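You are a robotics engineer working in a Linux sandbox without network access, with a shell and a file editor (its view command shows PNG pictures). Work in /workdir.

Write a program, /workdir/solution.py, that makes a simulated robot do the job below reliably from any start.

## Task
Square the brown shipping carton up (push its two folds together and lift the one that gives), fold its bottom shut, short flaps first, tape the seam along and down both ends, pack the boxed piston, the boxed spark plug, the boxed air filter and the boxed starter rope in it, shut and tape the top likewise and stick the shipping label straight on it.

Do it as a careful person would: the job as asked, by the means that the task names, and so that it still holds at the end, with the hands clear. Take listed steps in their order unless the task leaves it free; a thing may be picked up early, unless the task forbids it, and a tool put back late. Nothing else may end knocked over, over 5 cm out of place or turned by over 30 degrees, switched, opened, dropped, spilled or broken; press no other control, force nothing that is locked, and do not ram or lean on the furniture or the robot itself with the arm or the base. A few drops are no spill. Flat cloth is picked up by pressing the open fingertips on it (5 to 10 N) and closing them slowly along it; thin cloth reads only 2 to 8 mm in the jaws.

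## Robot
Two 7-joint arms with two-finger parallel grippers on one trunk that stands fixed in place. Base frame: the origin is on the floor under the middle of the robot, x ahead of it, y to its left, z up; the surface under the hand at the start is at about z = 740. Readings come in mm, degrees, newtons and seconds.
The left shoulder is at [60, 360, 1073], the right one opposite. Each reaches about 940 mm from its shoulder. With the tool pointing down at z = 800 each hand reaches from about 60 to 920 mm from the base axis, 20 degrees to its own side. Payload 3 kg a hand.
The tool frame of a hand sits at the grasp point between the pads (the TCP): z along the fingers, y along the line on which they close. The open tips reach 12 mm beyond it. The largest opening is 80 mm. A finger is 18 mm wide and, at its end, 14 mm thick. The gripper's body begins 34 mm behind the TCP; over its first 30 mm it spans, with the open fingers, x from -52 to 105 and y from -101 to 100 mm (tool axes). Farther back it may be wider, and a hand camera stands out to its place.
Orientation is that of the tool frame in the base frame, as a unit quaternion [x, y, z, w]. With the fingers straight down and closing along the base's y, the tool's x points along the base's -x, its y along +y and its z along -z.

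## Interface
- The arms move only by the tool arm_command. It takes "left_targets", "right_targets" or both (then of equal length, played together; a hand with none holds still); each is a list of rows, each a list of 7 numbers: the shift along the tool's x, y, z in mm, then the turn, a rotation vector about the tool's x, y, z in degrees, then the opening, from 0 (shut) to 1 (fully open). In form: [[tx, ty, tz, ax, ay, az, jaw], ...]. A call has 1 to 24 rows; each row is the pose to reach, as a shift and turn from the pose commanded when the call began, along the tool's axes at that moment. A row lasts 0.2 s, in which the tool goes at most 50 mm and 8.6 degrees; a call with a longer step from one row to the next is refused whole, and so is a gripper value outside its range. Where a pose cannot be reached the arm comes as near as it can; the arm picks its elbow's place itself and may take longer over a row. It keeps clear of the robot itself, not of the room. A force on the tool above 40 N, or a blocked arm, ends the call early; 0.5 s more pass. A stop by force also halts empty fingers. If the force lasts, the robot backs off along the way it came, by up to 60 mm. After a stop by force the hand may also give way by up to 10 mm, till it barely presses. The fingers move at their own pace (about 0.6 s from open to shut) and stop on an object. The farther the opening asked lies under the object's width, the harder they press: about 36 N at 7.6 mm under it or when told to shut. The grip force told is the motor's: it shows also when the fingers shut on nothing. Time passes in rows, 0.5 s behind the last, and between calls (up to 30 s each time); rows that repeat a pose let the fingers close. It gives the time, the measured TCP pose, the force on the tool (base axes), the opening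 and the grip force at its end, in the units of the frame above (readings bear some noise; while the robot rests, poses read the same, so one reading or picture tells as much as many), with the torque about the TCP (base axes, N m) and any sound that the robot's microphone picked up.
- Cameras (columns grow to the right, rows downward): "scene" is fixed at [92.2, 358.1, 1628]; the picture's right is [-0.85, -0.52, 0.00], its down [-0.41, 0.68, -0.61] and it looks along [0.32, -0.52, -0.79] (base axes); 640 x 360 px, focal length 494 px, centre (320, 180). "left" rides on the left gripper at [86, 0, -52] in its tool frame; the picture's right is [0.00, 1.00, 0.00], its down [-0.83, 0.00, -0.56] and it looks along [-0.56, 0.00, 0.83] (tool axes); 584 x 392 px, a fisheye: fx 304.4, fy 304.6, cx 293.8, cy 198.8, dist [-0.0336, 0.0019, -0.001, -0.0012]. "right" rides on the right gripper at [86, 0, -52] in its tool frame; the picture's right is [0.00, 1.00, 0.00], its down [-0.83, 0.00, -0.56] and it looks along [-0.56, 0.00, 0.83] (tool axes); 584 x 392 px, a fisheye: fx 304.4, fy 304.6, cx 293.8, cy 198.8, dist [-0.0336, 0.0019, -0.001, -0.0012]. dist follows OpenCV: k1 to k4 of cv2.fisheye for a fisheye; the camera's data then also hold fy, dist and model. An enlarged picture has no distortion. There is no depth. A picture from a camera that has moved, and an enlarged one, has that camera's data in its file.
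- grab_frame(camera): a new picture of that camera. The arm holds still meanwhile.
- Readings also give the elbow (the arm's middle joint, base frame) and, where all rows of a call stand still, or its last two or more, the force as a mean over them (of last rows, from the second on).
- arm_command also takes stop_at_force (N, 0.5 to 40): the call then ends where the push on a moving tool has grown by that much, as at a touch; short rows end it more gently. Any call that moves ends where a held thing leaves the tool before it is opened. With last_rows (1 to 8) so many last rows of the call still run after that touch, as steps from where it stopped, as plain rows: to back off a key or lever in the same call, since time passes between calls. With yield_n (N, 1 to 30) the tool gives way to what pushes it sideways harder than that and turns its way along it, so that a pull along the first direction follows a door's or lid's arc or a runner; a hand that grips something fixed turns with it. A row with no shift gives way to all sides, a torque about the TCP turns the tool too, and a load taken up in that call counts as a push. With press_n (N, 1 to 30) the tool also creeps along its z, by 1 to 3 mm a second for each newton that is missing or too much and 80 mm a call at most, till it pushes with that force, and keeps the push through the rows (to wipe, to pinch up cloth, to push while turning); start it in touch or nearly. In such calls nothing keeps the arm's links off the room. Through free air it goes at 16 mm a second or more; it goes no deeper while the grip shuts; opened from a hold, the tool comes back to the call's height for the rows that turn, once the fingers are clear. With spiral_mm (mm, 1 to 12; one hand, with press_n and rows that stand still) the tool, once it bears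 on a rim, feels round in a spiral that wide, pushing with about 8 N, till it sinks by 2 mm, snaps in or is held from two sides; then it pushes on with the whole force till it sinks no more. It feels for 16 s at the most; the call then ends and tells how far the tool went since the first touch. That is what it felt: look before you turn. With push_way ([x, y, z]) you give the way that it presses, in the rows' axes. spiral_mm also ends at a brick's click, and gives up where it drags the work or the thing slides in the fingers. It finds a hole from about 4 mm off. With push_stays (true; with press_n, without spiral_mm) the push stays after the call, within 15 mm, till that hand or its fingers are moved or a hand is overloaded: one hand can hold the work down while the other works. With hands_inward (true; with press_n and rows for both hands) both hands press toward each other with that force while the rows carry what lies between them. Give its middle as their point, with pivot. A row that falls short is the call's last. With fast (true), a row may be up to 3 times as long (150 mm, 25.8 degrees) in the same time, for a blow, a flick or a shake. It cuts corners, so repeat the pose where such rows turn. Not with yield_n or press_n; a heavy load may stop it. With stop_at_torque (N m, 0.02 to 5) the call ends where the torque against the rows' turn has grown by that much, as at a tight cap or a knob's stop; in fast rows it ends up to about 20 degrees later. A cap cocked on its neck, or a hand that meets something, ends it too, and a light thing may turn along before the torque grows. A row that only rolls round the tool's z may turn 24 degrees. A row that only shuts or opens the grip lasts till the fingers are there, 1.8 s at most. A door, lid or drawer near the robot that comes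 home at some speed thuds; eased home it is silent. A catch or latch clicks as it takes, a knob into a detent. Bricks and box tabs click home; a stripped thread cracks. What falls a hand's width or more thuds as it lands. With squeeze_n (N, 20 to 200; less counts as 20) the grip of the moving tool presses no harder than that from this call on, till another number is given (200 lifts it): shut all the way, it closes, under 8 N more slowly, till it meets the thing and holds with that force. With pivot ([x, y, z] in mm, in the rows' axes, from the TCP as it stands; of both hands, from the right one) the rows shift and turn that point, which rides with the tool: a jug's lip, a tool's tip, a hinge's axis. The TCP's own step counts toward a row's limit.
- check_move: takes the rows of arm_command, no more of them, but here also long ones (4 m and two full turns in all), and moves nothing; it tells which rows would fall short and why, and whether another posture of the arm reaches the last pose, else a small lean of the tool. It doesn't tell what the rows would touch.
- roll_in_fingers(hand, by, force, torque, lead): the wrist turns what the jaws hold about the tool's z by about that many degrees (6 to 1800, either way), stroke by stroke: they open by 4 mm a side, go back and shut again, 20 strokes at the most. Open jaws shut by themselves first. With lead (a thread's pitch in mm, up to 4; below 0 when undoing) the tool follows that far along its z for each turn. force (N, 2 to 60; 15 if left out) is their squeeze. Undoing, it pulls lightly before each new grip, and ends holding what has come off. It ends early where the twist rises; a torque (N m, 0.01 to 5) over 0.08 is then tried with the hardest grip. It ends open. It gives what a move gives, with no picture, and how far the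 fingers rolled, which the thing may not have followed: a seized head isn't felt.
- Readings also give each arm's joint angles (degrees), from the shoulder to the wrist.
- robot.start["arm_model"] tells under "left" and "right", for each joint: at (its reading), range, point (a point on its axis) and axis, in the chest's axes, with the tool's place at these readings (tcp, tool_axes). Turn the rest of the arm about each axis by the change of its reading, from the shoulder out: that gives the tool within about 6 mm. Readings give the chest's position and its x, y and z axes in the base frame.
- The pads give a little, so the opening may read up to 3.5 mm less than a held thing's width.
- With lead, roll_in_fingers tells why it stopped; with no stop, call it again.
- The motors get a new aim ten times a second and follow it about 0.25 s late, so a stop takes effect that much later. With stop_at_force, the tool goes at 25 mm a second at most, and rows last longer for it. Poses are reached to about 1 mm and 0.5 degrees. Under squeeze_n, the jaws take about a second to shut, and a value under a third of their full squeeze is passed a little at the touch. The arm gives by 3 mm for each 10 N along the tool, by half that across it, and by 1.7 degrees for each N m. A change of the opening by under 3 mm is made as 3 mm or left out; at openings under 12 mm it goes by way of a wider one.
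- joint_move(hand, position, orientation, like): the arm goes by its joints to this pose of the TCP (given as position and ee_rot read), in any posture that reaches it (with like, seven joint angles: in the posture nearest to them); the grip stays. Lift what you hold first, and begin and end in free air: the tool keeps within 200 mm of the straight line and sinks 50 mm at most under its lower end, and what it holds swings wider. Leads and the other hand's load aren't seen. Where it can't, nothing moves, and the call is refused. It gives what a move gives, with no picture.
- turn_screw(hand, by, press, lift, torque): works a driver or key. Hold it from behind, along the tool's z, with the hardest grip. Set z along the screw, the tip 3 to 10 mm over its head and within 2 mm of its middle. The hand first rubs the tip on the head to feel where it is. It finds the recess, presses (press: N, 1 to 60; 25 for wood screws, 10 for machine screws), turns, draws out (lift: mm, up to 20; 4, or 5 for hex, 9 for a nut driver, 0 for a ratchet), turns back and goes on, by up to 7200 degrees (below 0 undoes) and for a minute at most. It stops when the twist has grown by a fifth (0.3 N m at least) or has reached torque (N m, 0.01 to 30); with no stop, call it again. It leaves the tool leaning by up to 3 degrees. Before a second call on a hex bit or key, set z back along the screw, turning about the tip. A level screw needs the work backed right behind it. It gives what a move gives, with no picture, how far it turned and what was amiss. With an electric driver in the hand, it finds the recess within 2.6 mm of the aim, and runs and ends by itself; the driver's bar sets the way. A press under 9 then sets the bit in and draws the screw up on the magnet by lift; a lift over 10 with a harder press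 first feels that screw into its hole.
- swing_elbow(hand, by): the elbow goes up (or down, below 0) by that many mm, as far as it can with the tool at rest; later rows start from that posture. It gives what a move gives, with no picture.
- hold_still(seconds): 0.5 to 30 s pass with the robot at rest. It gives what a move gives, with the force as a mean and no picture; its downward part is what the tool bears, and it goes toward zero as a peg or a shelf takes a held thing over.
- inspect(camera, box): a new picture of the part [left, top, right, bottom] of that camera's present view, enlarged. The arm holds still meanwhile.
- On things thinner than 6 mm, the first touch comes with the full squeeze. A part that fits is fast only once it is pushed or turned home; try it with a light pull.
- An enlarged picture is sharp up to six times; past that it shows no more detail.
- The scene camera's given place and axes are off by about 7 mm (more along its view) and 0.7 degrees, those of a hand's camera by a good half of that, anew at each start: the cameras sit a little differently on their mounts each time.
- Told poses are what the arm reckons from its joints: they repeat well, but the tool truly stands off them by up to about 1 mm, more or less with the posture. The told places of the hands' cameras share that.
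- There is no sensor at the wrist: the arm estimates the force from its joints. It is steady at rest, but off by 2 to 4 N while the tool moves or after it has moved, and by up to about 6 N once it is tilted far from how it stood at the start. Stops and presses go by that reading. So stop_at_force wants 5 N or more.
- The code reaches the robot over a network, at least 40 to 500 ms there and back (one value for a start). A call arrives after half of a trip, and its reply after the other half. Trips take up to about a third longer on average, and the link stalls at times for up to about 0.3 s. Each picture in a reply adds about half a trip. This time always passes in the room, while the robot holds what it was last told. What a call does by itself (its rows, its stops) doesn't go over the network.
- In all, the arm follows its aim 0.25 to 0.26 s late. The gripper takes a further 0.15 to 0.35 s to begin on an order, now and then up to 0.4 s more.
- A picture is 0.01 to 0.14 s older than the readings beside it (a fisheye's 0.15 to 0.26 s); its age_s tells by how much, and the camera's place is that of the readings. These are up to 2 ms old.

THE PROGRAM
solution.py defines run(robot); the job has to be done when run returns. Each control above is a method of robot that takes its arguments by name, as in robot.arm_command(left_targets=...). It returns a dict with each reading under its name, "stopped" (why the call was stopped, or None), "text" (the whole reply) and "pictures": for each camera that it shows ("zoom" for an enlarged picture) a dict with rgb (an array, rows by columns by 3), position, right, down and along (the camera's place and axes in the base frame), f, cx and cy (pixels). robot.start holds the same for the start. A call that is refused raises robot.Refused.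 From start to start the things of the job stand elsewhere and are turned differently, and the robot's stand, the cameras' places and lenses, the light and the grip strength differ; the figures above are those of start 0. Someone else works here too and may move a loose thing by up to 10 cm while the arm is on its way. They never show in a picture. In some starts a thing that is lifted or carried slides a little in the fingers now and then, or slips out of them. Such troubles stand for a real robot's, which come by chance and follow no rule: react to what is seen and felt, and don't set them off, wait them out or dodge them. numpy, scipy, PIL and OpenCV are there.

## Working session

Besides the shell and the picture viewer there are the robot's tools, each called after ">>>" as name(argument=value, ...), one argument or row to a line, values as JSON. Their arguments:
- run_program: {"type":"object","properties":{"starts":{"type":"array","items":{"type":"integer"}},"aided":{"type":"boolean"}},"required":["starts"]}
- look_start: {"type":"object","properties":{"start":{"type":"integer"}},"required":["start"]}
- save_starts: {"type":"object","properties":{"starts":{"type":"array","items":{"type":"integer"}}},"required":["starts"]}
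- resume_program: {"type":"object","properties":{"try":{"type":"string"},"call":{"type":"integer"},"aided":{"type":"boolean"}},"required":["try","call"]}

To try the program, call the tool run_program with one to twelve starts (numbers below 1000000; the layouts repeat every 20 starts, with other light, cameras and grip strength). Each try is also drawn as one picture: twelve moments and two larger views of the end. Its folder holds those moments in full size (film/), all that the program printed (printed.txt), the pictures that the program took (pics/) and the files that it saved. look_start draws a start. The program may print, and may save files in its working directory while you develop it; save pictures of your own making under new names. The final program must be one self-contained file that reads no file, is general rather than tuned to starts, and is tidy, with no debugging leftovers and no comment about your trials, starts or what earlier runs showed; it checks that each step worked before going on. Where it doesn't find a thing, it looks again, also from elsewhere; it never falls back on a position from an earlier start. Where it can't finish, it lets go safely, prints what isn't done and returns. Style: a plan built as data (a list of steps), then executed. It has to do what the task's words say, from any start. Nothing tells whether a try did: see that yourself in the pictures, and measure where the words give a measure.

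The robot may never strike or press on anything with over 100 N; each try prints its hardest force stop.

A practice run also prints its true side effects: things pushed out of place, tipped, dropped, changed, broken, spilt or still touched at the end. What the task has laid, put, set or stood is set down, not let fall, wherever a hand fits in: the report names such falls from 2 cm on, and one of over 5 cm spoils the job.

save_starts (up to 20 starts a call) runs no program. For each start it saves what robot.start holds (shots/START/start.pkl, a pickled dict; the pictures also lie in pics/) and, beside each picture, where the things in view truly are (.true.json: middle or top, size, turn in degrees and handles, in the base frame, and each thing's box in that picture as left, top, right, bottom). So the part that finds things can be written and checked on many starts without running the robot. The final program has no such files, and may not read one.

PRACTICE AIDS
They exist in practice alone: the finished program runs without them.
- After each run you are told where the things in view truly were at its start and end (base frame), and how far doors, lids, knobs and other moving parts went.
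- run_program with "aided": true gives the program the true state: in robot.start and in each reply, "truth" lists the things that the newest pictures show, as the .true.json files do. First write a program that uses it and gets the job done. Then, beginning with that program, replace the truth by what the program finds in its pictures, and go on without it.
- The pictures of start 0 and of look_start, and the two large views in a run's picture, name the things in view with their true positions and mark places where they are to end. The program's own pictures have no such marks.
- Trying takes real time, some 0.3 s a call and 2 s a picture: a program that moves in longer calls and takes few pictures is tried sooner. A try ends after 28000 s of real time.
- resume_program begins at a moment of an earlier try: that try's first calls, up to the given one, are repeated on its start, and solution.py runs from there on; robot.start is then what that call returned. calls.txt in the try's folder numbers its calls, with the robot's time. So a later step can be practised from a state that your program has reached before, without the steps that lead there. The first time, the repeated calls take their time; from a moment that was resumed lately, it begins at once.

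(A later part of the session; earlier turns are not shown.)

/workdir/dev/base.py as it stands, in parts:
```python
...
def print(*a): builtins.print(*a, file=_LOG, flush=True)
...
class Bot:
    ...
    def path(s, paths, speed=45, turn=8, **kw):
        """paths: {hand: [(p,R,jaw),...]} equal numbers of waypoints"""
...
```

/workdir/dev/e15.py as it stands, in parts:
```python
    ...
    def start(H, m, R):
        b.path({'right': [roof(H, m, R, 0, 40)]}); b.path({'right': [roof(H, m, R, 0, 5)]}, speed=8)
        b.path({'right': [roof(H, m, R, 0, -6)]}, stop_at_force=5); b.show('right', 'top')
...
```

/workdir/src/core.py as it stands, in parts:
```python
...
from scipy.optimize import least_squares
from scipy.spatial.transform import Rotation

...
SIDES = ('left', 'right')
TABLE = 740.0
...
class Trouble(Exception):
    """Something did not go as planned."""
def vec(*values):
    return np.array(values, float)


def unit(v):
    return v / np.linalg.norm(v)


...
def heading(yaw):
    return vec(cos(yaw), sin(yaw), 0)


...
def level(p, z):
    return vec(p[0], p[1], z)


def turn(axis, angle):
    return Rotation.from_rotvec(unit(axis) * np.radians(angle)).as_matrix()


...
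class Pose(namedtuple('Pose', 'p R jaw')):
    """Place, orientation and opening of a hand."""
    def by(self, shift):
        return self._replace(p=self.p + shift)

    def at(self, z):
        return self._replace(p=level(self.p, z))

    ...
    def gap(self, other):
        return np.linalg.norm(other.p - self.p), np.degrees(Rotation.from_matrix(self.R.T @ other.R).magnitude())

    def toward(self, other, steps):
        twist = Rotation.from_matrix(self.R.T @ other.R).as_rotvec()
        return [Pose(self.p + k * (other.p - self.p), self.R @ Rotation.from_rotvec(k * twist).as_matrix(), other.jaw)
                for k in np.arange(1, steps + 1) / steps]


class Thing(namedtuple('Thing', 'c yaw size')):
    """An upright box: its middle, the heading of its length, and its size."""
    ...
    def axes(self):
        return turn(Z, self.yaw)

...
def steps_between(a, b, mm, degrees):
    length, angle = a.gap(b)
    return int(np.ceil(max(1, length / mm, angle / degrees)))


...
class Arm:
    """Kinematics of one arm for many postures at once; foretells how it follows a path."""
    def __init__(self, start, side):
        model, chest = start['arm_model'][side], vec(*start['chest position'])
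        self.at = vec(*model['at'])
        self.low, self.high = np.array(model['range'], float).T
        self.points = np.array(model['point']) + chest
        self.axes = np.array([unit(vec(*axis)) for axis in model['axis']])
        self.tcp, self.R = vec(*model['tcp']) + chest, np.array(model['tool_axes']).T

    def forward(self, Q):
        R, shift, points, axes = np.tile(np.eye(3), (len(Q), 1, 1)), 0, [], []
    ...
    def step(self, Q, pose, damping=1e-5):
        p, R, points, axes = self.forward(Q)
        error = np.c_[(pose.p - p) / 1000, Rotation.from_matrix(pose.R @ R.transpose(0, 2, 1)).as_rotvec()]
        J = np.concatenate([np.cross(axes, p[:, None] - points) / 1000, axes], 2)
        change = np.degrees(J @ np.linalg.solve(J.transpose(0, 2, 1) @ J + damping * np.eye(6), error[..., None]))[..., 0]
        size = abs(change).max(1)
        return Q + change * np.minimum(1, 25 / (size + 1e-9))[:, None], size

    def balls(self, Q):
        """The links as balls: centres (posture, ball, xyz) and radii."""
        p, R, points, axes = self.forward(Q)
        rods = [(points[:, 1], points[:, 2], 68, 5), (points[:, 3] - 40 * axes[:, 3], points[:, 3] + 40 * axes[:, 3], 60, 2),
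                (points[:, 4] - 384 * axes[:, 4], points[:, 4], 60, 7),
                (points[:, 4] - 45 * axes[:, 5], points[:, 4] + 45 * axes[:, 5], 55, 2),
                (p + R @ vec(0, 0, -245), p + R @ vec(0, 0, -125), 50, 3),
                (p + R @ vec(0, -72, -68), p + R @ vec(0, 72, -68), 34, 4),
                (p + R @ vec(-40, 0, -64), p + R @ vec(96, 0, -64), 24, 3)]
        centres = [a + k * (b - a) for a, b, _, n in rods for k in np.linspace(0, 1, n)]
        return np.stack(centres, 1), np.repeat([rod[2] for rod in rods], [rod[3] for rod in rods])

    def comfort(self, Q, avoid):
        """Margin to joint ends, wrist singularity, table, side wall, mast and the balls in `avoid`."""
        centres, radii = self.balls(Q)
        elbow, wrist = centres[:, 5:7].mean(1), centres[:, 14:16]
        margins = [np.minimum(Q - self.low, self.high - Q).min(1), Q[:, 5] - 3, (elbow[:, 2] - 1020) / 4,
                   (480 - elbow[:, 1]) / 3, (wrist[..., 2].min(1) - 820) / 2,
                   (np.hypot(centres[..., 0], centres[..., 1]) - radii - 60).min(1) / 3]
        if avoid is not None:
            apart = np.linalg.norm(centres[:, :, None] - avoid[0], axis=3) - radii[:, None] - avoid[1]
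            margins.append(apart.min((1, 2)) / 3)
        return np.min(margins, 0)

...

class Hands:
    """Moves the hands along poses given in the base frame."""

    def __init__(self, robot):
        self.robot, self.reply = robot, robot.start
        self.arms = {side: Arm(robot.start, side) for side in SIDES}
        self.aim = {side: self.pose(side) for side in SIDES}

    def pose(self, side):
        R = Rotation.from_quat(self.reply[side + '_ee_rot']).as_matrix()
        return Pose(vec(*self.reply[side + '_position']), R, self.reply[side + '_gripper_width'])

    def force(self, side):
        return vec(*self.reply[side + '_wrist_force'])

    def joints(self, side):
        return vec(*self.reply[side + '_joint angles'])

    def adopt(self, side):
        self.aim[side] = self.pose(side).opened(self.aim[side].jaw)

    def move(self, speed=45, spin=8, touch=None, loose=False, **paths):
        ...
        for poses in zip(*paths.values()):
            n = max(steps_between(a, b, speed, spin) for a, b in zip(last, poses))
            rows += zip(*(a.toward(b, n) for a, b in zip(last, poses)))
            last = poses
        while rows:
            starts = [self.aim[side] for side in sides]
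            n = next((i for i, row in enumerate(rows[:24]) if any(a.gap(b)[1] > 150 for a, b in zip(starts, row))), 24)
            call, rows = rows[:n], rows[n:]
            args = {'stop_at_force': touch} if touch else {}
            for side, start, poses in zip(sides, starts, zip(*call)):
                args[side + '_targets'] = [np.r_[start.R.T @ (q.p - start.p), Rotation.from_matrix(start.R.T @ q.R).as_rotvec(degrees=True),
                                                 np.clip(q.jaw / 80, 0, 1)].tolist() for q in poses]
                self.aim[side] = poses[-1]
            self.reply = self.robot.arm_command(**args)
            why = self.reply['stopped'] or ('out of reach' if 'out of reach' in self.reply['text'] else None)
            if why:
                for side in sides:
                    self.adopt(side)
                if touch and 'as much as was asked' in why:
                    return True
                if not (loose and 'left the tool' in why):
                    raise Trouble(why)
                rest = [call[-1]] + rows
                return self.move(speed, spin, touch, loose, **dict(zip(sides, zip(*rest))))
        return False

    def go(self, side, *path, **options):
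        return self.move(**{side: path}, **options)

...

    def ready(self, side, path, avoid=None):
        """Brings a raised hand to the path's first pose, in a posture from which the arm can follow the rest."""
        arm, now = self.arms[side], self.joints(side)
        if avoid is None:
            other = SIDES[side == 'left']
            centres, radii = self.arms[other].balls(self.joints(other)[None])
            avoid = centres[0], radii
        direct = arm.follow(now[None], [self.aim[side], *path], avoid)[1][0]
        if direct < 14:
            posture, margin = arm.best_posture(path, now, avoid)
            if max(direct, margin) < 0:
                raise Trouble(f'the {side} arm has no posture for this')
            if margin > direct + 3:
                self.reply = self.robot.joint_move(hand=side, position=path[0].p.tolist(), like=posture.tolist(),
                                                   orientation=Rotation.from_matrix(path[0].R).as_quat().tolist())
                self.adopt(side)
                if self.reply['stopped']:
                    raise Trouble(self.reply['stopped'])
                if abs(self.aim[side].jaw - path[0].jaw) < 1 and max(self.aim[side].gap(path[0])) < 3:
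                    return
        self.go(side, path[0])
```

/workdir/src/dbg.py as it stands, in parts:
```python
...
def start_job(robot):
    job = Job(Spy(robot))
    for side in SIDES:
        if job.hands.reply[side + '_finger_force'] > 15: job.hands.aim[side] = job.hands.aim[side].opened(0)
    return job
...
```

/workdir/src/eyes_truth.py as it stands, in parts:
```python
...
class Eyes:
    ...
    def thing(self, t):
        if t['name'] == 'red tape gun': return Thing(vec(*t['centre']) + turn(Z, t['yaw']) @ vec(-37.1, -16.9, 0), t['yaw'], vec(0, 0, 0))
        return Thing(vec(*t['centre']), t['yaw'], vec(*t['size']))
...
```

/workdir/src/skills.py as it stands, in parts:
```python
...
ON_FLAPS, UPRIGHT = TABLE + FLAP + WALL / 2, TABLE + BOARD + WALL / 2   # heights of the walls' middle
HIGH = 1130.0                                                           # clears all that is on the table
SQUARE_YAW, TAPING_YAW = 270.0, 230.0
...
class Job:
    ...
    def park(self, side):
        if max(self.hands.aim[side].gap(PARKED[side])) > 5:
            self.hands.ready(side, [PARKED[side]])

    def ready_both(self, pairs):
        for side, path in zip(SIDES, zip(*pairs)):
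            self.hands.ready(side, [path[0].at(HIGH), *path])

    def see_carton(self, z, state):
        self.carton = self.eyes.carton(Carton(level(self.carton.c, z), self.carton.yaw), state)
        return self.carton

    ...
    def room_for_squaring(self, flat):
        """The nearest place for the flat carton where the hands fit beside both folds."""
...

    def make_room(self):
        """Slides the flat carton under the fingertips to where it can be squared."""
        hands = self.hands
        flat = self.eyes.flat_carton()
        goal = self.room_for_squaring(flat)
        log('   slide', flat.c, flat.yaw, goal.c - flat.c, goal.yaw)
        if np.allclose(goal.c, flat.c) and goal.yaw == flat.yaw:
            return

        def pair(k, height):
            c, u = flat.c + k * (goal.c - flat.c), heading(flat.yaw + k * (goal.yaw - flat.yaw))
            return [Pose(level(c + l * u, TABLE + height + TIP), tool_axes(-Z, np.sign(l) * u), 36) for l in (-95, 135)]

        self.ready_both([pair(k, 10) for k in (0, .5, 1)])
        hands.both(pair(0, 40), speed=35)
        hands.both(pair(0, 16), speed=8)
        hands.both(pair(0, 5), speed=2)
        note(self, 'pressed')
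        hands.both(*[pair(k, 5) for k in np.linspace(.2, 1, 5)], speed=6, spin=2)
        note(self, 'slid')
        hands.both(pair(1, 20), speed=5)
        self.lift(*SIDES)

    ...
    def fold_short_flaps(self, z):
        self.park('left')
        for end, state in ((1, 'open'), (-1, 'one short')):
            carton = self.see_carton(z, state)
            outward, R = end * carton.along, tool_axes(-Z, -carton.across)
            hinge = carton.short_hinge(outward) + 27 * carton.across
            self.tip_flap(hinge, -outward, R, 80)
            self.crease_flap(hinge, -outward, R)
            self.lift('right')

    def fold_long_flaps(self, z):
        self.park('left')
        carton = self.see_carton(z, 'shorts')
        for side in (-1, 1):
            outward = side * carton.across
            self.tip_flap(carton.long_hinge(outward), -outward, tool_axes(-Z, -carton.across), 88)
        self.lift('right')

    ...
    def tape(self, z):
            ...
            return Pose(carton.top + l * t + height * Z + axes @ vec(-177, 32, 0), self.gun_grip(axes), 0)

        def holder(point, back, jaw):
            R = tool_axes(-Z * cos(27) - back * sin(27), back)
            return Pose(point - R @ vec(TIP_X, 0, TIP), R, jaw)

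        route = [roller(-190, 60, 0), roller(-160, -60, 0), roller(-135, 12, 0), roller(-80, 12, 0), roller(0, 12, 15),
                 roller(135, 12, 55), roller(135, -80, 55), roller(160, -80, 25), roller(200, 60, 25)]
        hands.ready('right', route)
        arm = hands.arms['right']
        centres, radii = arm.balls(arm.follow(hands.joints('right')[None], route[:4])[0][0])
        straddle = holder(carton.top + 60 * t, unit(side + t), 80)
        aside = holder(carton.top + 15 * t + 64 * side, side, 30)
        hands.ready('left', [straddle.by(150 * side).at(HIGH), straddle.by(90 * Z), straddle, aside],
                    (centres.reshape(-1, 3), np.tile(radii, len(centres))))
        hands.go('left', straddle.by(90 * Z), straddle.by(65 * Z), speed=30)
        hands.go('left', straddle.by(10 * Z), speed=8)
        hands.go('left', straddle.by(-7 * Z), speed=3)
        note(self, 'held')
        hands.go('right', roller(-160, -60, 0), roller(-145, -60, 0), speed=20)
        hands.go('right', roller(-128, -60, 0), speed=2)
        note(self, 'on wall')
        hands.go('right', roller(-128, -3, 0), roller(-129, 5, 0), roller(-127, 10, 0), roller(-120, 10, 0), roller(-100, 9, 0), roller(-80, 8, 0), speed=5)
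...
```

View /workdir/tmp/scenes.png

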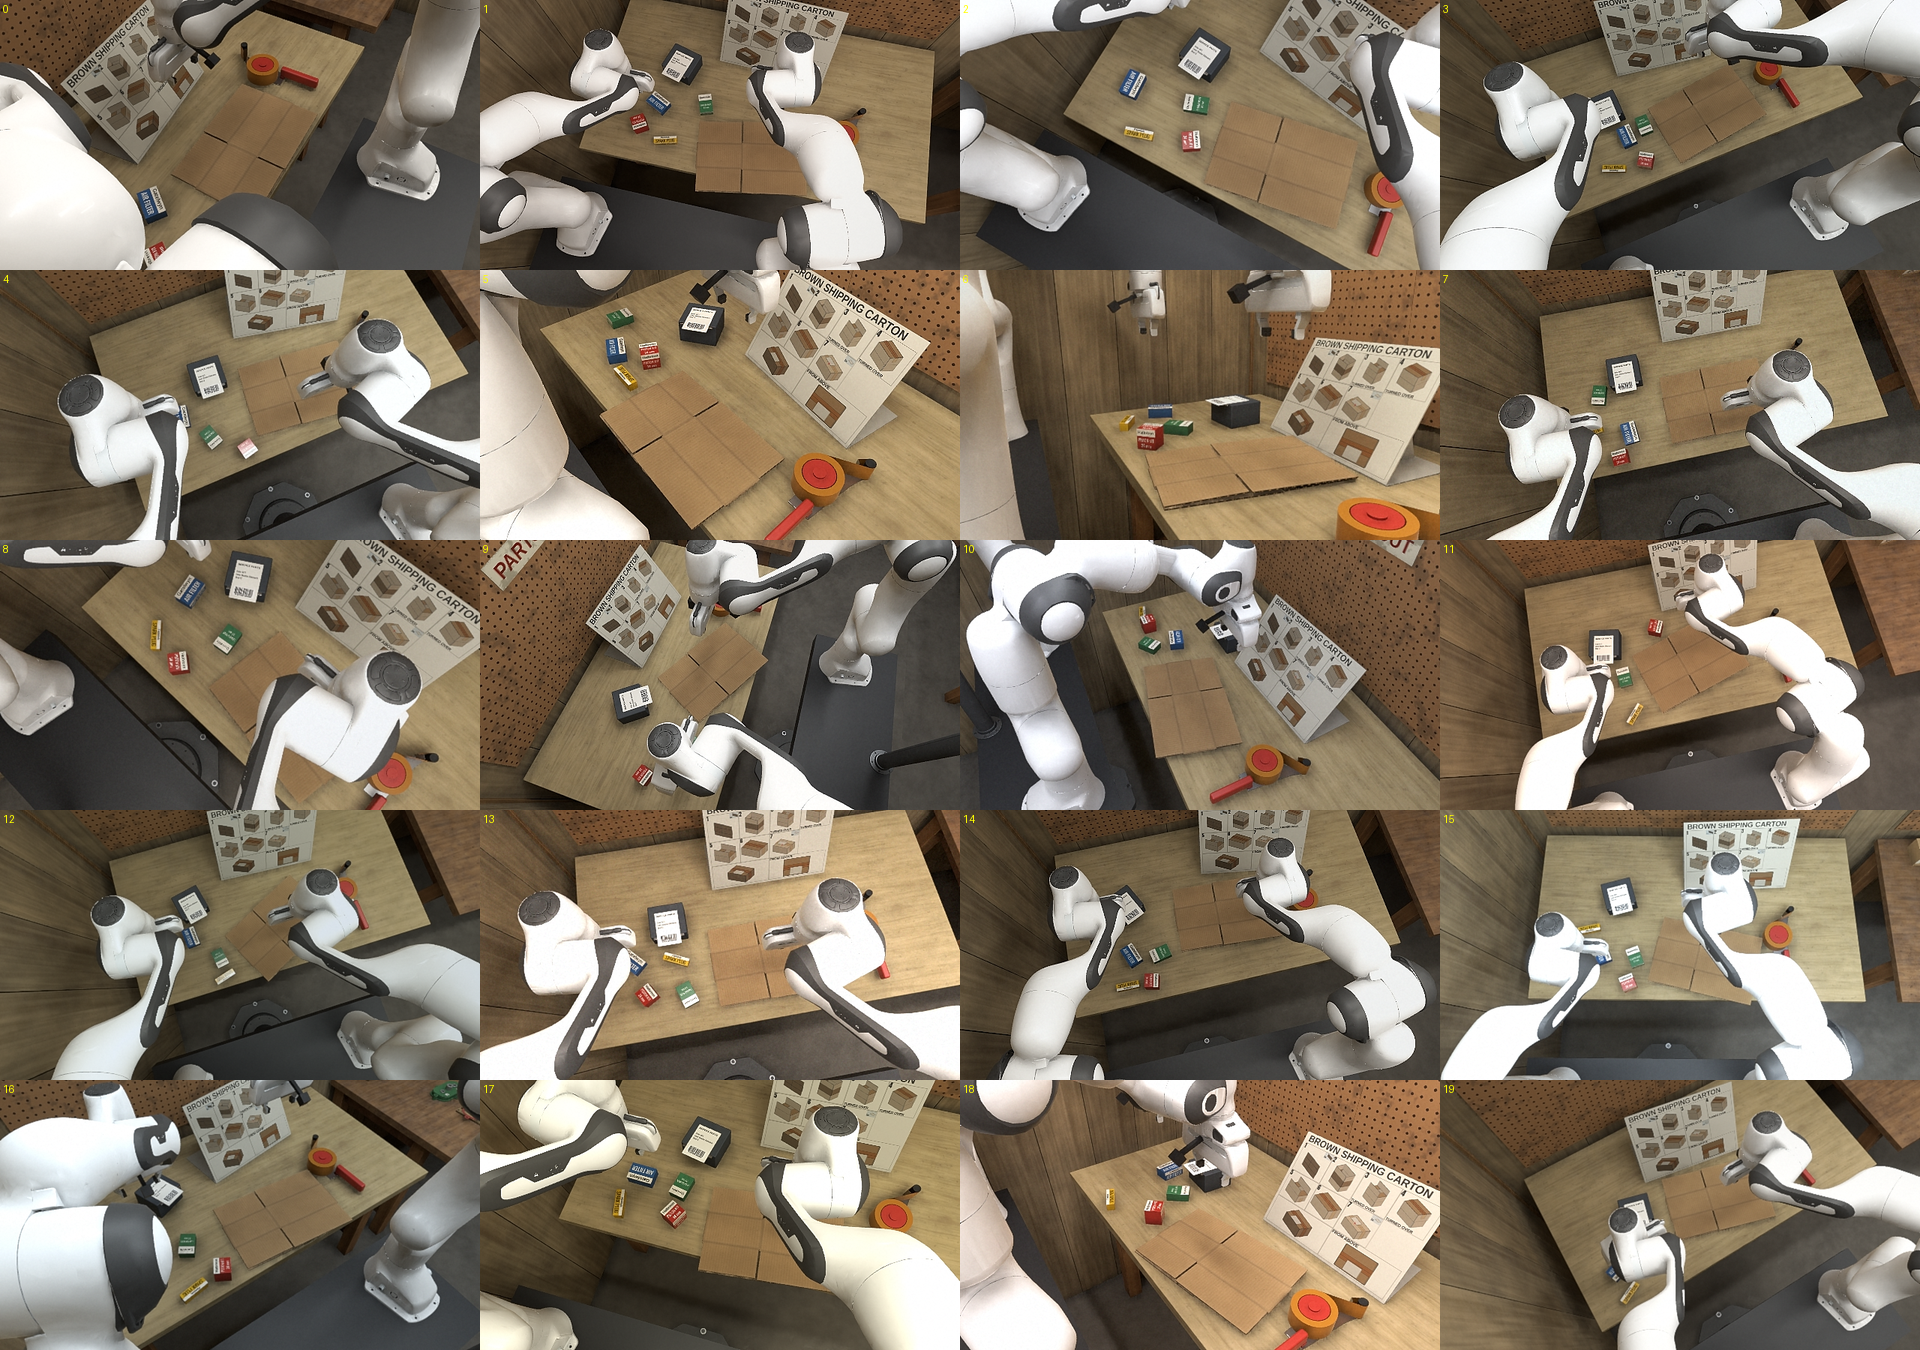

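```bash
cd /workdir; python3 - <<'E'
s=open('src/core.py').read()
a=s.index("    def comfort(self"); b=s.index("class Hands")
s=s[:a]+'''    def comfort(self, Q, other):
        """Margin to joint ends, wrist singularity, table, side wall, mast and the other arm's balls."""
        centres, radii = self.balls(Q)
        elbow, wrist = centres[:, 5:7].mean(1), centres[:, 14:16]
        margins = [np.minimum(Q - self.low, self.high - Q).min(1), Q[:, 5] - 3, (elbow[:, 2] - 1020) / 4,
                   (480 - elbow[:, 1]) / 3, (wrist[..., 2].min(1) - 820) / 2,
                   (np.hypot(centres[..., 0], centres[..., 1]) - radii - 60).min(1) / 3]
        if other is not None:
            apart = cdist(centres.reshape(-1, 3), other).reshape(len(Q), len(radii), -1) - radii[:, None] - radii
            margins.append(apart.min((1, 2)) / 2)
        return np.min(margins, 0)

    def follow(self, Q, path, others):
        """Postures at the path's poses, with the least and the mean comfort on the way."""
        trace, margins = [Q], [self.comfort(Q, others[0])]
        for a, b, before, after in zip(path, path[1:], others, others[1:]):
            n = steps_between(a, b, 25, 6)
            for k, pose in enumerate(a.toward(b, n), 1):
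                Q, size = self.step(Q, pose)
                Q, rest = self.step(Q, pose)
                other = None if before is None or after is None else before + (after - before) * k / n
                margins.append(np.min([self.comfort(Q, other), 45 - 1.2 * size, 40 - 10 * rest], 0))
            trace.append(Q)
        return np.stack(trace, 1), np.min(margins, 0), np.mean(margins, 0)

    def best_posture(self, path, now, others):
        Q = np.random.default_rng(0).uniform([-70, -20, -70, 70, -130, 10, -190], [70, 50, 70, 160, 130, 150, 100], (120, 7))
        for i in range(30):
            Q, size = self.step(Q, path[0], 1e-2 if i < 15 else 1e-5)
            Q = np.clip(Q, self.low, self.high)
        Q = Q[size < .1]
        if not len(Q):
            return None, -99
        traces, least, mean = self.follow(Q, path, others)
        best = np.argmax(np.minimum(least, 22) + .05 * mean - .015 * abs(Q[:, 2]) - .015 * abs(Q - now).max(1))
        return traces[best], least[best]


'''+s[b:]
a=s.index("    def ready(self")
s=s[:a]+'''    def ready(self, side, path, partner=None):
        """Brings a raised hand to the path's first pose, in a posture from which the arm can follow the rest.

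        `partner` gives the other arm's postures along the path, if that moves too. Returns this arm's.
        """
        other = SIDES[side == 'left']
        arm, now = self.arms[side], self.joints(side)
        standing = self.arms[other].balls(self.joints(other)[None])[0][0]
        others = [standing] * len(path) if partner is None else list(self.arms[other].balls(partner)[0])
        traces, least, _ = arm.follow(now[None], [self.aim[side], *path], [standing, *others])
        trace, direct = traces[0, 1:], least[0]
        if direct < 14:
            better, margin = arm.best_posture(path, now, others)
            if max(direct, margin) < 0:
                raise Trouble(f'the {side} arm has no posture for this')
            if margin > direct + 3:
                trace = better
                self.reply = self.robot.joint_move(hand=side, position=path[0].p.tolist(), like=trace[0].tolist(),
                                                   orientation=Rotation.from_matrix(path[0].R).as_quat().tolist())
                self.adopt(side)
                if self.reply['stopped']:
                    raise Trouble(self.reply['stopped'])
        if abs(self.aim[side].jaw - path[0].jaw) > 1 or max(self.aim[side].gap(path[0])) > 2:
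            self.go(side, path[0])
        return trace
'''
s=s.replace("from scipy.spatial.transform","from scipy.spatial.distance import cdist\nfrom scipy.spatial.transform")
open('src/core.py','w').write(s)
s=open('src/skills.py').read()
s=s.replace('''        for side, path in zip(SIDES, zip(*pairs)):
            self.hands.ready(side, [path[0].at(HIGH), *path])
''','''        self.park('left')
        left, right = ([path[0].at(HIGH), *path] for path in zip(*pairs))
        self.hands.ready('left', left, self.hands.ready('right', right, np.tile(self.hands.joints('left'), (len(right), 1))))
''').replace("self.hands.ready('right', right, np.tile(self.hands.joints('left'), (len(right), 1)))","self.hands.ready('right', right)")
s=s.replace('''    def see_carton(self, z, state):
''','''    def see_carton(self, z, state):
        self.park('left')
''')
s=s.replace('''        hands = self.hands
        flat = self.eyes.flat_carton()''','''        hands = self.hands
        self.park('left')
        flat = self.eyes.flat_carton()''')
s=s.replace("        self.park('left')\n        for end, state","        for end, state").replace("        self.park('left')\n        carton = self.see_carton(z, 'shorts')","        carton = self.see_carton(z, 'shorts')")
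s=s.replace('''        hands.ready('right', route)
        arm = hands.arms['right']
        centres, radii = arm.balls(arm.follow(hands.joints('right')[None], route[:4])[0][0])
''','''        postures = hands.ready('right', route)
''')
s=s.replace('''straddle.by(90 * Z), straddle, aside],
                    (centres.reshape(-1, 3), np.tile(radii, len(centres))))''','''straddle.by(90 * Z), straddle, straddle, aside], postures[[0, 0, 1, 3, 3]])''')
open('src/skills.py','w').write(s)
E
cat > dev/mock.py <<'E'
"""usage: python3 dev/mock.py layouts... ; kinematic dry run of the plan in tmp/plan.py"""
import sys, os, pickle, json, glob, builtins, traceback, time
os.chdir('/workdir/tmp')
exec(open('/workdir/src/core.py').read())
np.set_printoptions(precision=0, suppress=True, linewidth=200)
V = os.environ.get('V')
def log(*a):
    if V: print(*a)
def note(*a, **k): pass
CAMERA_AT = vec(86, 0, -52)
CAMERA_AXES = np.column_stack([Y, vec(-.827, 0, -.562), vec(-.562, 0, .827)])
def looking(eye, target, down):
    z = unit(target - eye); y = unit(down - z * (down @ z))
    R = np.column_stack([np.cross(y, z), y, z]) @ CAMERA_AXES.T
    return Pose(eye - R @ CAMERA_AT, R, 80)
def layout(s):
    T = {}
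    for f in glob.glob(f'/workdir/shots/{s}/pics/*.true.json'):
        d = json.load(open(f)); d = d['things'] if isinstance(d, dict) else d
        for t in d: T[t['name']] = t
    extra = json.load(open('/workdir/dev/extra.json')).get(str(s), {})
    T.update(extra); return T
class Robot:
    class Refused(Exception): pass
    def __init__(s, n):
        s.start = pickle.load(open(f'/workdir/shots/{n}/start.pkl', 'rb')); s.T = layout(n)
        s.arms = {k: Arm(s.start, k) for k in SIDES}; s.Q = {k: vec(*s.start[k + '_joint angles']) for k in SIDES}
        s.aim = {k: s.pose(k) for k in SIDES}; s.t = 0; s.reset(); s.calls = 0; s.jaw = {k: 80 for k in SIDES}
    def reset(s): s.worst = {'left': 99, 'right': 99, 'apart': 999, 'leaf': 999}; s.jm = 0
    def pose(s, k):
        p, R, *_ = s.arms[k].forward(s.Q[k][None]); return Pose(p[0], R[0], 80)
    def reply(s, stopped=None, text=''):
        r = dict(stopped=stopped, text=text, time=s.t); s.calls += 1
        for k in SIDES:
            q = s.pose(k); r[k + '_position'] = q.p; r[k + '_ee_rot'] = Rotation.from_matrix(q.R).as_quat(); r[k + '_gripper_width'] = s.jaw[k]
            r[k + '_wrist_force'] = vec(0, 0, 0); r[k + '_joint angles'] = s.Q[k]; r[k + '_finger_force'] = 0
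        return r
    def check(s):
        B = {k: s.arms[k].balls(s.Q[k][None]) for k in SIDES}; r = B['left'][1]
        for k in SIDES:
            s.worst[k] = min(s.worst[k], s.arms[k].comfort(s.Q[k][None], None)[0])
            c = B[k][0][0]; x0 = s.edge + 391; h = np.clip(c[:, 2], 740, 1005)
            d = np.linalg.norm([np.maximum(0, x0 + (h - 740) * .3 - c[:, 0]), np.maximum(0, abs(c[:, 1] + 240) - 270), c[:, 2] - h], axis=0) - r
            s.worst['leaf'] = min(s.worst['leaf'], d.min())
        s.worst['apart'] = min(s.worst['apart'], (cdist(B['left'][0][0], B['right'][0][0]) - r - r[:, None]).min())
    def arm_command(s, **kw):
        rows = {k: kw[k + '_targets'] for k in SIDES if k + '_targets' in kw}; st = dict(s.aim); n = len(next(iter(rows.values()))); assert n <= 24
        for i in range(n):
            for k, rr in rows.items():
                row = np.array(rr[i]); q = Pose(st[k].p + st[k].R @ row[:3], st[k].R @ Rotation.from_rotvec(row[3:6], degrees=True).as_matrix(), 80)
                g = s.aim[k].gap(q); assert kw.get('fast') or (g[0] <= 50.01 and g[1] <= 8.61), g
                s.aim[k] = q; s.jaw[k] = row[6] * 80
                for _ in range(3): s.Q[k] = np.clip(s.arms[k].step(s.Q[k][None], q)[0][0], s.arms[k].low, s.arms[k].high)
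                if max(s.pose(k).gap(q)) > 2: s.aim[k] = s.pose(k); return s.reply(None, 'out of reach')
            s.check(); s.t += .2
        s.t += .9
        return s.reply('as much as was asked' if 'stop_at_force' in kw else None)
    def joint_move(s, hand, position, orientation, like):
        q = Pose(vec(*position), Rotation.from_quat(orientation).as_matrix(), 80); Q = vec(*like)
        for _ in range(5): Q = s.arms[hand].step(Q[None], q)[0][0]
        Q0 = s.Q[hand]; keep = dict(s.worst)
        for k in np.linspace(0, 1, 9):
            s.Q[hand] = Q0 + k * (Q - Q0); s.check()
        s.worst.update({k: keep[k] for k in SIDES})
        s.aim[hand] = q; s.jm += 1; s.t += 3.5; log('    jm', hand, Q); return s.reply()
    def hold_still(s, seconds): s.t += seconds; return s.reply()
exec(open('/workdir/dev/mockeyes.py').read())
exec(open('/workdir/src/skills.py').read())
exec(open('/workdir/tmp/plan.py').read())
for n in map(int, sys.argv[1:]):
    robot = Robot(n); robot.edge = robot.T['red tape gun']['centre'][0] - 214; job = Job(robot); out = []; t0 = time.process_time()
    for name, *args in STEPS:
        robot.reset(); bad = ''
        try: getattr(job, name)(*args)
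        except Trouble as e: bad = ' !!' + str(e) + ' @' + ','.join(f.name for f in traceback.extract_tb(e.__traceback__)[2:])
        if name == 'make_room' and not bad: job.eyes.flat = job.room_for_squaring(job.eyes.flat)
        w = robot.worst; msg = f"{name[:12]}[l{w['left']:.0f} r{w['right']:.0f} a{w['apart']:.0f} f{w['leaf']:.0f} j{robot.jm}]{bad}"
        if V or bad or min(w['left'], w['right']) < 6 or w['apart'] < 12 or w['leaf'] < 5: out.append(msg)
        log(msg)
        if bad: break
    print(n, f'edge {robot.edge:.0f} t={robot.t:.0f} calls={robot.calls} cpu={time.process_time() - t0:.0f}', *([] if V else out), flush=True)
E
cat > dev/mockeyes.py <<'E'
class Eyes:
    def __init__(s, robot, hands):
        s.T, s.hands = robot.T, hands; c = s.T['brown shipping carton']
        s.flat = Thing(level(vec(*c['centre']) + 85 * heading(c['yaw']), TABLE + 5), c['yaw'] % 360, vec(410, 272, 10))
    def thing(self, t):
        if t['name'] == 'red tape gun': return Thing(vec(*t['centre']) + turn(Z, t['yaw']) @ vec(-37.1, -16.9, 0), t['yaw'], vec(0, 0, 0))
        return Thing(vec(*t['centre']), t['yaw'], vec(*t['size']))
    def survey(s):
        s.hands.ready('right', [looking(vec(430, -450, 1260), vec(560, -450, 740), X)]); s.hands.ready('left', [looking(vec(450, 200, 1260), vec(580, 200, 740), X)])
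        return s.T['red tape gun']['centre'][0] - 214, {k.split()[-1]: s.thing(t) for k, t in s.T.items() if 'carton' not in k and 'leaflet' not in k}
    def flat_carton(s):
        s.hands.ready('right', [looking(vec(430, -200, 1260), vec(560, -200, 740), X)]); return s.flat
    def carton(s, guess, state):
        s.hands.ready('right', [looking(level(guess.c - 50 * X, 1300), guess.c + 100 * Z, X)]); return guess
    def gun(s):
        s.hands.ready('right', [looking(vec(470, -490, 1200), vec(550, -490, 740), X)]); return s.thing(s.T['red tape gun'])
E
python3 - <<'E'
import json
G={0:(444,-506),3:(544,-456),4:(544,-506),5:(444,-456),7:(594,-456),8:(494,-506),9:(594,-506),10:(494,-506),11:(594,-456),12:(544,-506),13:(544,-506),15:(594,-506),17:(544,-506),18:(594,-506),19:(594,-506)}
json.dump({str(k):{'red tape gun':dict(name='red tape gun',centre=[*v,769],yaw=2,size=[307,125,58])} for k,v in G.items()},open('/workdir/dev/extra.json','w'))
E
cat > tmp/plan.py <<'E'
STEPS=[('survey',), ('make_room',), ('square_up',), ('stand_up',), ('fold_short_flaps', ON_FLAPS), ('swivel', ON_FLAPS, 'shorts', TAPING_YAW), ('fold_long_flaps', ON_FLAPS), ('tape', ON_FLAPS)]
E
export OMP_NUM_THREADS=1 OPENBLAS_NUM_THREADS=1; time V=1 python3 dev/mock.py 3
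```

```text
survey[l34 r55 a322 f196 j0]
   slide [ 517. -138.  745.] 278.0 [-40. -30.   0.] 270.0
    jm right [-88.  43. 115. 122. -39.  82. -57.]
    jm left [ 90.  11. -51. 101.   9.  73. -46.]
make_room[l13 r26 a25 f12 j2]
    jm left [ 11. -33.  -1. 142.  -1.  71.  10.]
    jm left [ 93. -15. -53. 120. -11.  68. -45.]
square_up[l15 r26 a27 f63 j2]
    jm right [ -21.  -28.    1.  147.   61.   78. -147.]
    jm left [  47.  -14.   -4.  138.   86.   26. -133.]
stand_up[l23 r20 a234 f-60 j2]
fold_short_f[l30 r28 a175 f-14 j0]
swivel[l23 r0 a174 f-60 j0] !!out of reach @transport,lift,move
3 edge 330 t=211 calls=86 cpu=5
real	0m6.407s
user	0m6.075s
sys	0m0.160s
```

```bash
cd /workdir; cat > tmp/t.py <<'E'
import pickle
exec(open('/workdir/src/core.py').read())
np.set_printoptions(precision=0, suppress=True, linewidth=200)
s=pickle.load(open('/workdir/shots/3/start.pkl','rb'))
a=Arm(s,'right'); print(a.points, a.axes.round(2)*100)
print(a.balls(np.array([[ -21., -28,   1, 147,  61,  78, -147.]]))[0][0].T)
E
python3 tmp/t.py; python3 - <<'E'
import re
s=open('/workdir/dev/mock.py').read()
s=s.replace("            s.worst['leaf'] = min(s.worst['leaf'], d.min())","            if V == '2' and d.min() < min(0, s.worst['leaf']): print(k, d.argmin(), c[d.argmin()], s.Q[k])\n            s.worst['leaf'] = min(s.worst['leaf'], d.min())")
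open('/workdir/dev/mock.py','w').write(s)
E
V=2 python3 dev/mock.py 3 | tail -20
```

```text
[[  60. -360. 1073.]
 [  60. -360. 1073.]
 [  74. -356. 1388.]
 [ 152. -327. 1385.]
 [ 502. -197. 1264.]
 [ 502. -197. 1264.]
 [ 584. -166. 1157.]] [[   0.    0.  100.]
 [ -27.   96.    0.]
 [   5.    1.  100.]
 [ -35.   94.    0.]
 [  81.   30.  -50.]
 [ -35.   94.    0.]
 [   0.    0. -100.]]
[[  60.   25.   -9.  -44.  -79.  -24.    4.   28.   80.  133.  185.  238.  290.  343.  317.  368.  402.  417.  432.  511.  468.  424.  381.  433.  457.  481.]
 [-360. -347. -333. -320. -307. -369. -294. -345. -364. -384. -403. -423. -442. -462. -476. -448. -535. -486. -438. -391. -391. -391. -391. -365. -404. -443.]
 [1073. 1143. 1212. 1282. 1352. 1391. 1390. 1463. 1432. 1401. 1370. 1339. 1308. 1277. 1242. 1311. 1263. 1231. 1200. 1201. 1180. 1160. 1139. 1198. 1147. 1097.]]
    jm left [ 11. -33.  -1. 142.  -1.  71.  10.]
    jm left [ 93. -15. -53. 120. -11.  68. -45.]
square_up[l15 r26 a27 f63 j2]
    jm right [ -21.  -28.    1.  147.   61.   78. -147.]
    jm left [  47.  -14.   -4.  138.   86.   26. -133.]
left 7 [696. -18. 822.] [  39.   18.   -8.  121.   89.   60. -109.]
left 7 [708.  -9. 816.] [  38.   19.   -8.  120.   89.   63. -106.]
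left 7 [718.  -0. 810.] [  37.   21.   -8.  119.   89.   65. -102.]
left 7 [728.   8. 803.] [ 36.  22.  -8. 118.  89.  68. -99.]
left 7 [734.  15. 792.] [ 36.  24.  -8. 117.  89.  70. -96.]
left 7 [740.  22. 780.] [ 35.  26.  -8. 115.  89.  73. -93.]
stand_up[l23 r20 a234 f-60 j2]
left 7 [ 805.   75. 1016.] [ 31.   6. -10. 118.  80.  79. -54.]
fold_short_f[l30 r28 a175 f-14 j0]
left 7 [ 702. -154.  842.] [  36.   27.    3.  108.   34.   44. -100.]
left 7 [ 723. -162.  851.] [  35.   29.    3.  104.   32.   48. -102.]
left 7 [ 744. -170.  861.] [  35.   31.    3.  100.   31.   51. -105.]
left 7 [ 765. -179.  871.] [  34.   33.    3.   96.   29.   54. -107.]
swivel[l23 r0 a174 f-60 j0] !!out of reach @transport,lift,move
3 edge 330 t=211 calls=86 cpu=6
```

```bash
cd /workdir; cat > tmp/t.py <<'E'
import pickle
exec(open('/workdir/src/core.py').read())
np.set_printoptions(precision=0, suppress=True, linewidth=200)
for n in (0,3,7):
  s=pickle.load(open(f'/workdir/shots/{n}/start.pkl','rb'))
  for k in SIDES:
    a=Arm(s,k); print(n,k,a.at, a.points[3:6].ravel(), a.axes.round(2)[[0,1,2,3,4,5,6]].ravel()*100)
E
python3 tmp/t.py
```

```text
0 left [  4.  -2.   1. 120.   0.  63.   5.] [ 129.  353. 1392.  506.  317. 1289.  506.  317. 1289.] [   0.    0. -100.    7.  100.    0.    4.   -0. -100.   10.  100.    0.  -88.    8.   46.    9.  100.    0.   -0.    0.  100.]
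0 right [ 15.   6.   5. 122.  -1.  52.  20.] [ 171. -323. 1378.  503. -201. 1206.  503. -201. 1206.] [   0.    0.  100.  -25.   97.    0.   11.    3.   99.  -34.   94.    1.   74.   27.  -62.  -35.   94.    0.    0.   -0. -100.]
3 left [ -0. -16.   5. 140.   2.  56.   3.] [  51.  353. 1399.  415.  330. 1253.  415.  330. 1253.] [   0.    0. -100.   -0.  100.    0.   28.    0.  -96.    7.  100.    2.  -83.    5.   56.    6.  100.    0.    0.   -0.  100.]
3 right [ 16.   3.   5. 117.  -0.  60.  20.] [ 152. -327. 1385.  502. -197. 1264.  502. -197. 1264.] [   0.    0.  100.  -27.   96.    0.    5.    1.  100.  -35.   94.    0.   81.   30.  -50.  -35.   94.    0.    0.    0. -100.]
7 left [  0.  -3.   1. 132.   0.  51.   1.] [ 126.  358. 1393.  478.  352. 1218.  478.  352. 1218.] [   0.    0. -100.    0.  100.    0.    5.   -0. -100.    2.  100.    0.  -78.    2.   62.    2.  100.   -0.    0.    0.  100.]
7 right [ 16.  -4.   5. 128.   0.  56.  20.] [ 114. -337. 1394.  457. -209. 1250.  457. -209. 1250.] [   0.    0.  100.  -27.   96.    0.   -7.   -2.  100.  -35.   94.   -1.   78.   29.  -55.  -35.   94.    0.   -0.   -0. -100.]
```

```bash
cd /workdir; python3 - <<'E'
s=open('src/core.py').read()
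s=s.replace("(points[:, 4] - 384 * axes[:, 4], points[:, 4], 60, 7),","(points[:, 4] - self.forearm * axes[:, 4], points[:, 4], 60, 7),")
s=s.replace("np.array(model['tool_axes']).T\n","np.array(model['tool_axes']).T\n        self.forearm = (self.points[4] - self.points[3]) @ self.axes[4]\n")
open('src/core.py','w').write(s)
s=open('src/skills.py').read()
s=s.replace("[path[0].at(HIGH), *path] for path","[path[0].at(HIGH), *path, path[-1].at(HIGH)] for path")
open('src/skills.py','w').write(s)
E
export OMP_NUM_THREADS=1 OPENBLAS_NUM_THREADS=1; V=1 python3 dev/mock.py 3; (python3 dev/mock.py 0 1 2 4 5 6 7 8 9 > tmp/m1 &  python3 dev/mock.py 10 11 12 13 14 15 16 17 18 19 > tmp/m2; wait); cat tmp/m1 tmp/m2
```

```text
survey[l34 r55 a322 f202 j0]
   slide [ 517. -138.  745.] 278.0 [-40. -30.   0.] 270.0
    jm right [-88.  43. 115. 122. -39.  82. -57.]
make_room[l26 r26 a102 f106 j1]
    jm right [-33. -29.  29. 136.   2.  68. -97.]
    jm left [ 93. -15. -53. 120. -11.  68. -45.]
square_up[l15 r21 a37 f161 j2]
    jm left [  47.  -14.   -4.  138.   86.   26. -133.]
stand_up[l23 r20 a276 f122 j1]
fold_short_f[l30 r28 a175 f195 j0]
    jm right [ -64.  -32.   45.  131.   44.   87. -124.]
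swivel[l23 r3 a191 f94 j1]
    jm right [ 17.  -1.  -0.  96.   7. 109.  18.]
fold_long_fl[l31 r9 a251 f183 j1]
    jm right [  61.  -68.  -59.  139.  -62.   71. -153.]
    jm right [-15.  57.  62.  56.  19. 107. -98.]
tape[l32 r25 a212 f114 j2] !!the left arm has no posture for this @ready
3 edge 330 t=279 calls=113 cpu=8
0 edge 230 t=190 calls=76 cpu=6 stand_up[l23 r1 a244 f91 j2] swivel[l32 r50 a215 f271 j0] !!the right arm has no posture for this @transport,ready_both,ready
1 edge 280 t=40 calls=16 cpu=2 square_up[l32 r35 a143 f244 j0] !!the left arm has no posture for this @ready_both,ready
2 edge 230 t=189 calls=75 cpu=6 swivel[l32 r45 a215 f271 j0] !!the right arm has no posture for this @transport,ready_both,ready
4 edge 330 t=248 calls=101 cpu=8 swivel[l21 r3 a191 f94 j1] tape[l32 r28 a233 f114 j2] !!the left arm has no posture for this @ready
5 edge 230 t=40 calls=16 cpu=3 square_up[l32 r26 a134 f244 j0] !!the left arm has no posture for this @ready_both,ready
6 edge 330 t=69 calls=25 cpu=3 square_up[l0 r28 a37 f-41 j2] stand_up[l32 r33 a166 f146 j1] !!the right arm has no posture for this @transport,ready_both,ready
7 edge 380 t=60 calls=21 cpu=3 stand_up[l32 r68 a293 f193 j0] !!the right arm has no posture for this @see_carton,carton,ready
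8 edge 280 t=193 calls=76 cpu=6 stand_up[l24 r2 a276 f106 j2] swivel[l32 r50 a219 f284 j0] !!the right arm has no posture for this @transport,ready_both,ready
9 edge 380 t=273 calls=110 cpu=8 tape[l32 r26 a317 f162 j1] !!the right arm has no posture for this @ready
10 edge 280 t=162 calls=65 cpu=5 swivel[l32 r34 a219 f284 j0] !!the right arm has no posture for this @transport,ready_both,ready
11 edge 380 t=273 calls=110 cpu=7 tape[l32 r33 a317 f162 j1] !!the right arm has no posture for this @ready
12 edge 330 t=71 calls=24 cpu=3 square_up[l-6 r17 a37 f-10 j1] stand_up[l32 r51 a295 f115 j1] !!the left arm has no posture for this @transport,ready_both,ready
13 edge 330 t=248 calls=101 cpu=7 swivel[l17 r3 a186 f94 j1] tape[l16 r27 a233 f114 j2] !!the left arm has no posture for this @ready
14 edge 380 t=11 calls=5 cpu=1 make_room[l32 r63 a301 f196 j0] !!the left arm has no posture for this @ready_both,ready
15 edge 380 t=273 calls=110 cpu=8 tape[l33 r26 a318 f162 j1] !!the right arm has no posture for this @ready
16 edge 280 t=191 calls=76 cpu=6 swivel[l32 r53 a219 f284 j0] !!the right arm has no posture for this @transport,ready_both,ready
17 edge 330 t=277 calls=112 cpu=8 swivel[l22 r1 a191 f94 j0] tape[l32 r28 a233 f114 j2] !!the left arm has no posture for this @ready
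18 edge 380 t=276 calls=113 cpu=7 square_up[l-20 r10 a37 f151 j1] tape[l33 r26 a317 f162 j1] !!the right arm has no posture for this @ready
19 edge 380 t=275 calls=111 cpu=7 tape[l22 r26 a317 f162 j1] !!the right arm has no posture for this @ready
```

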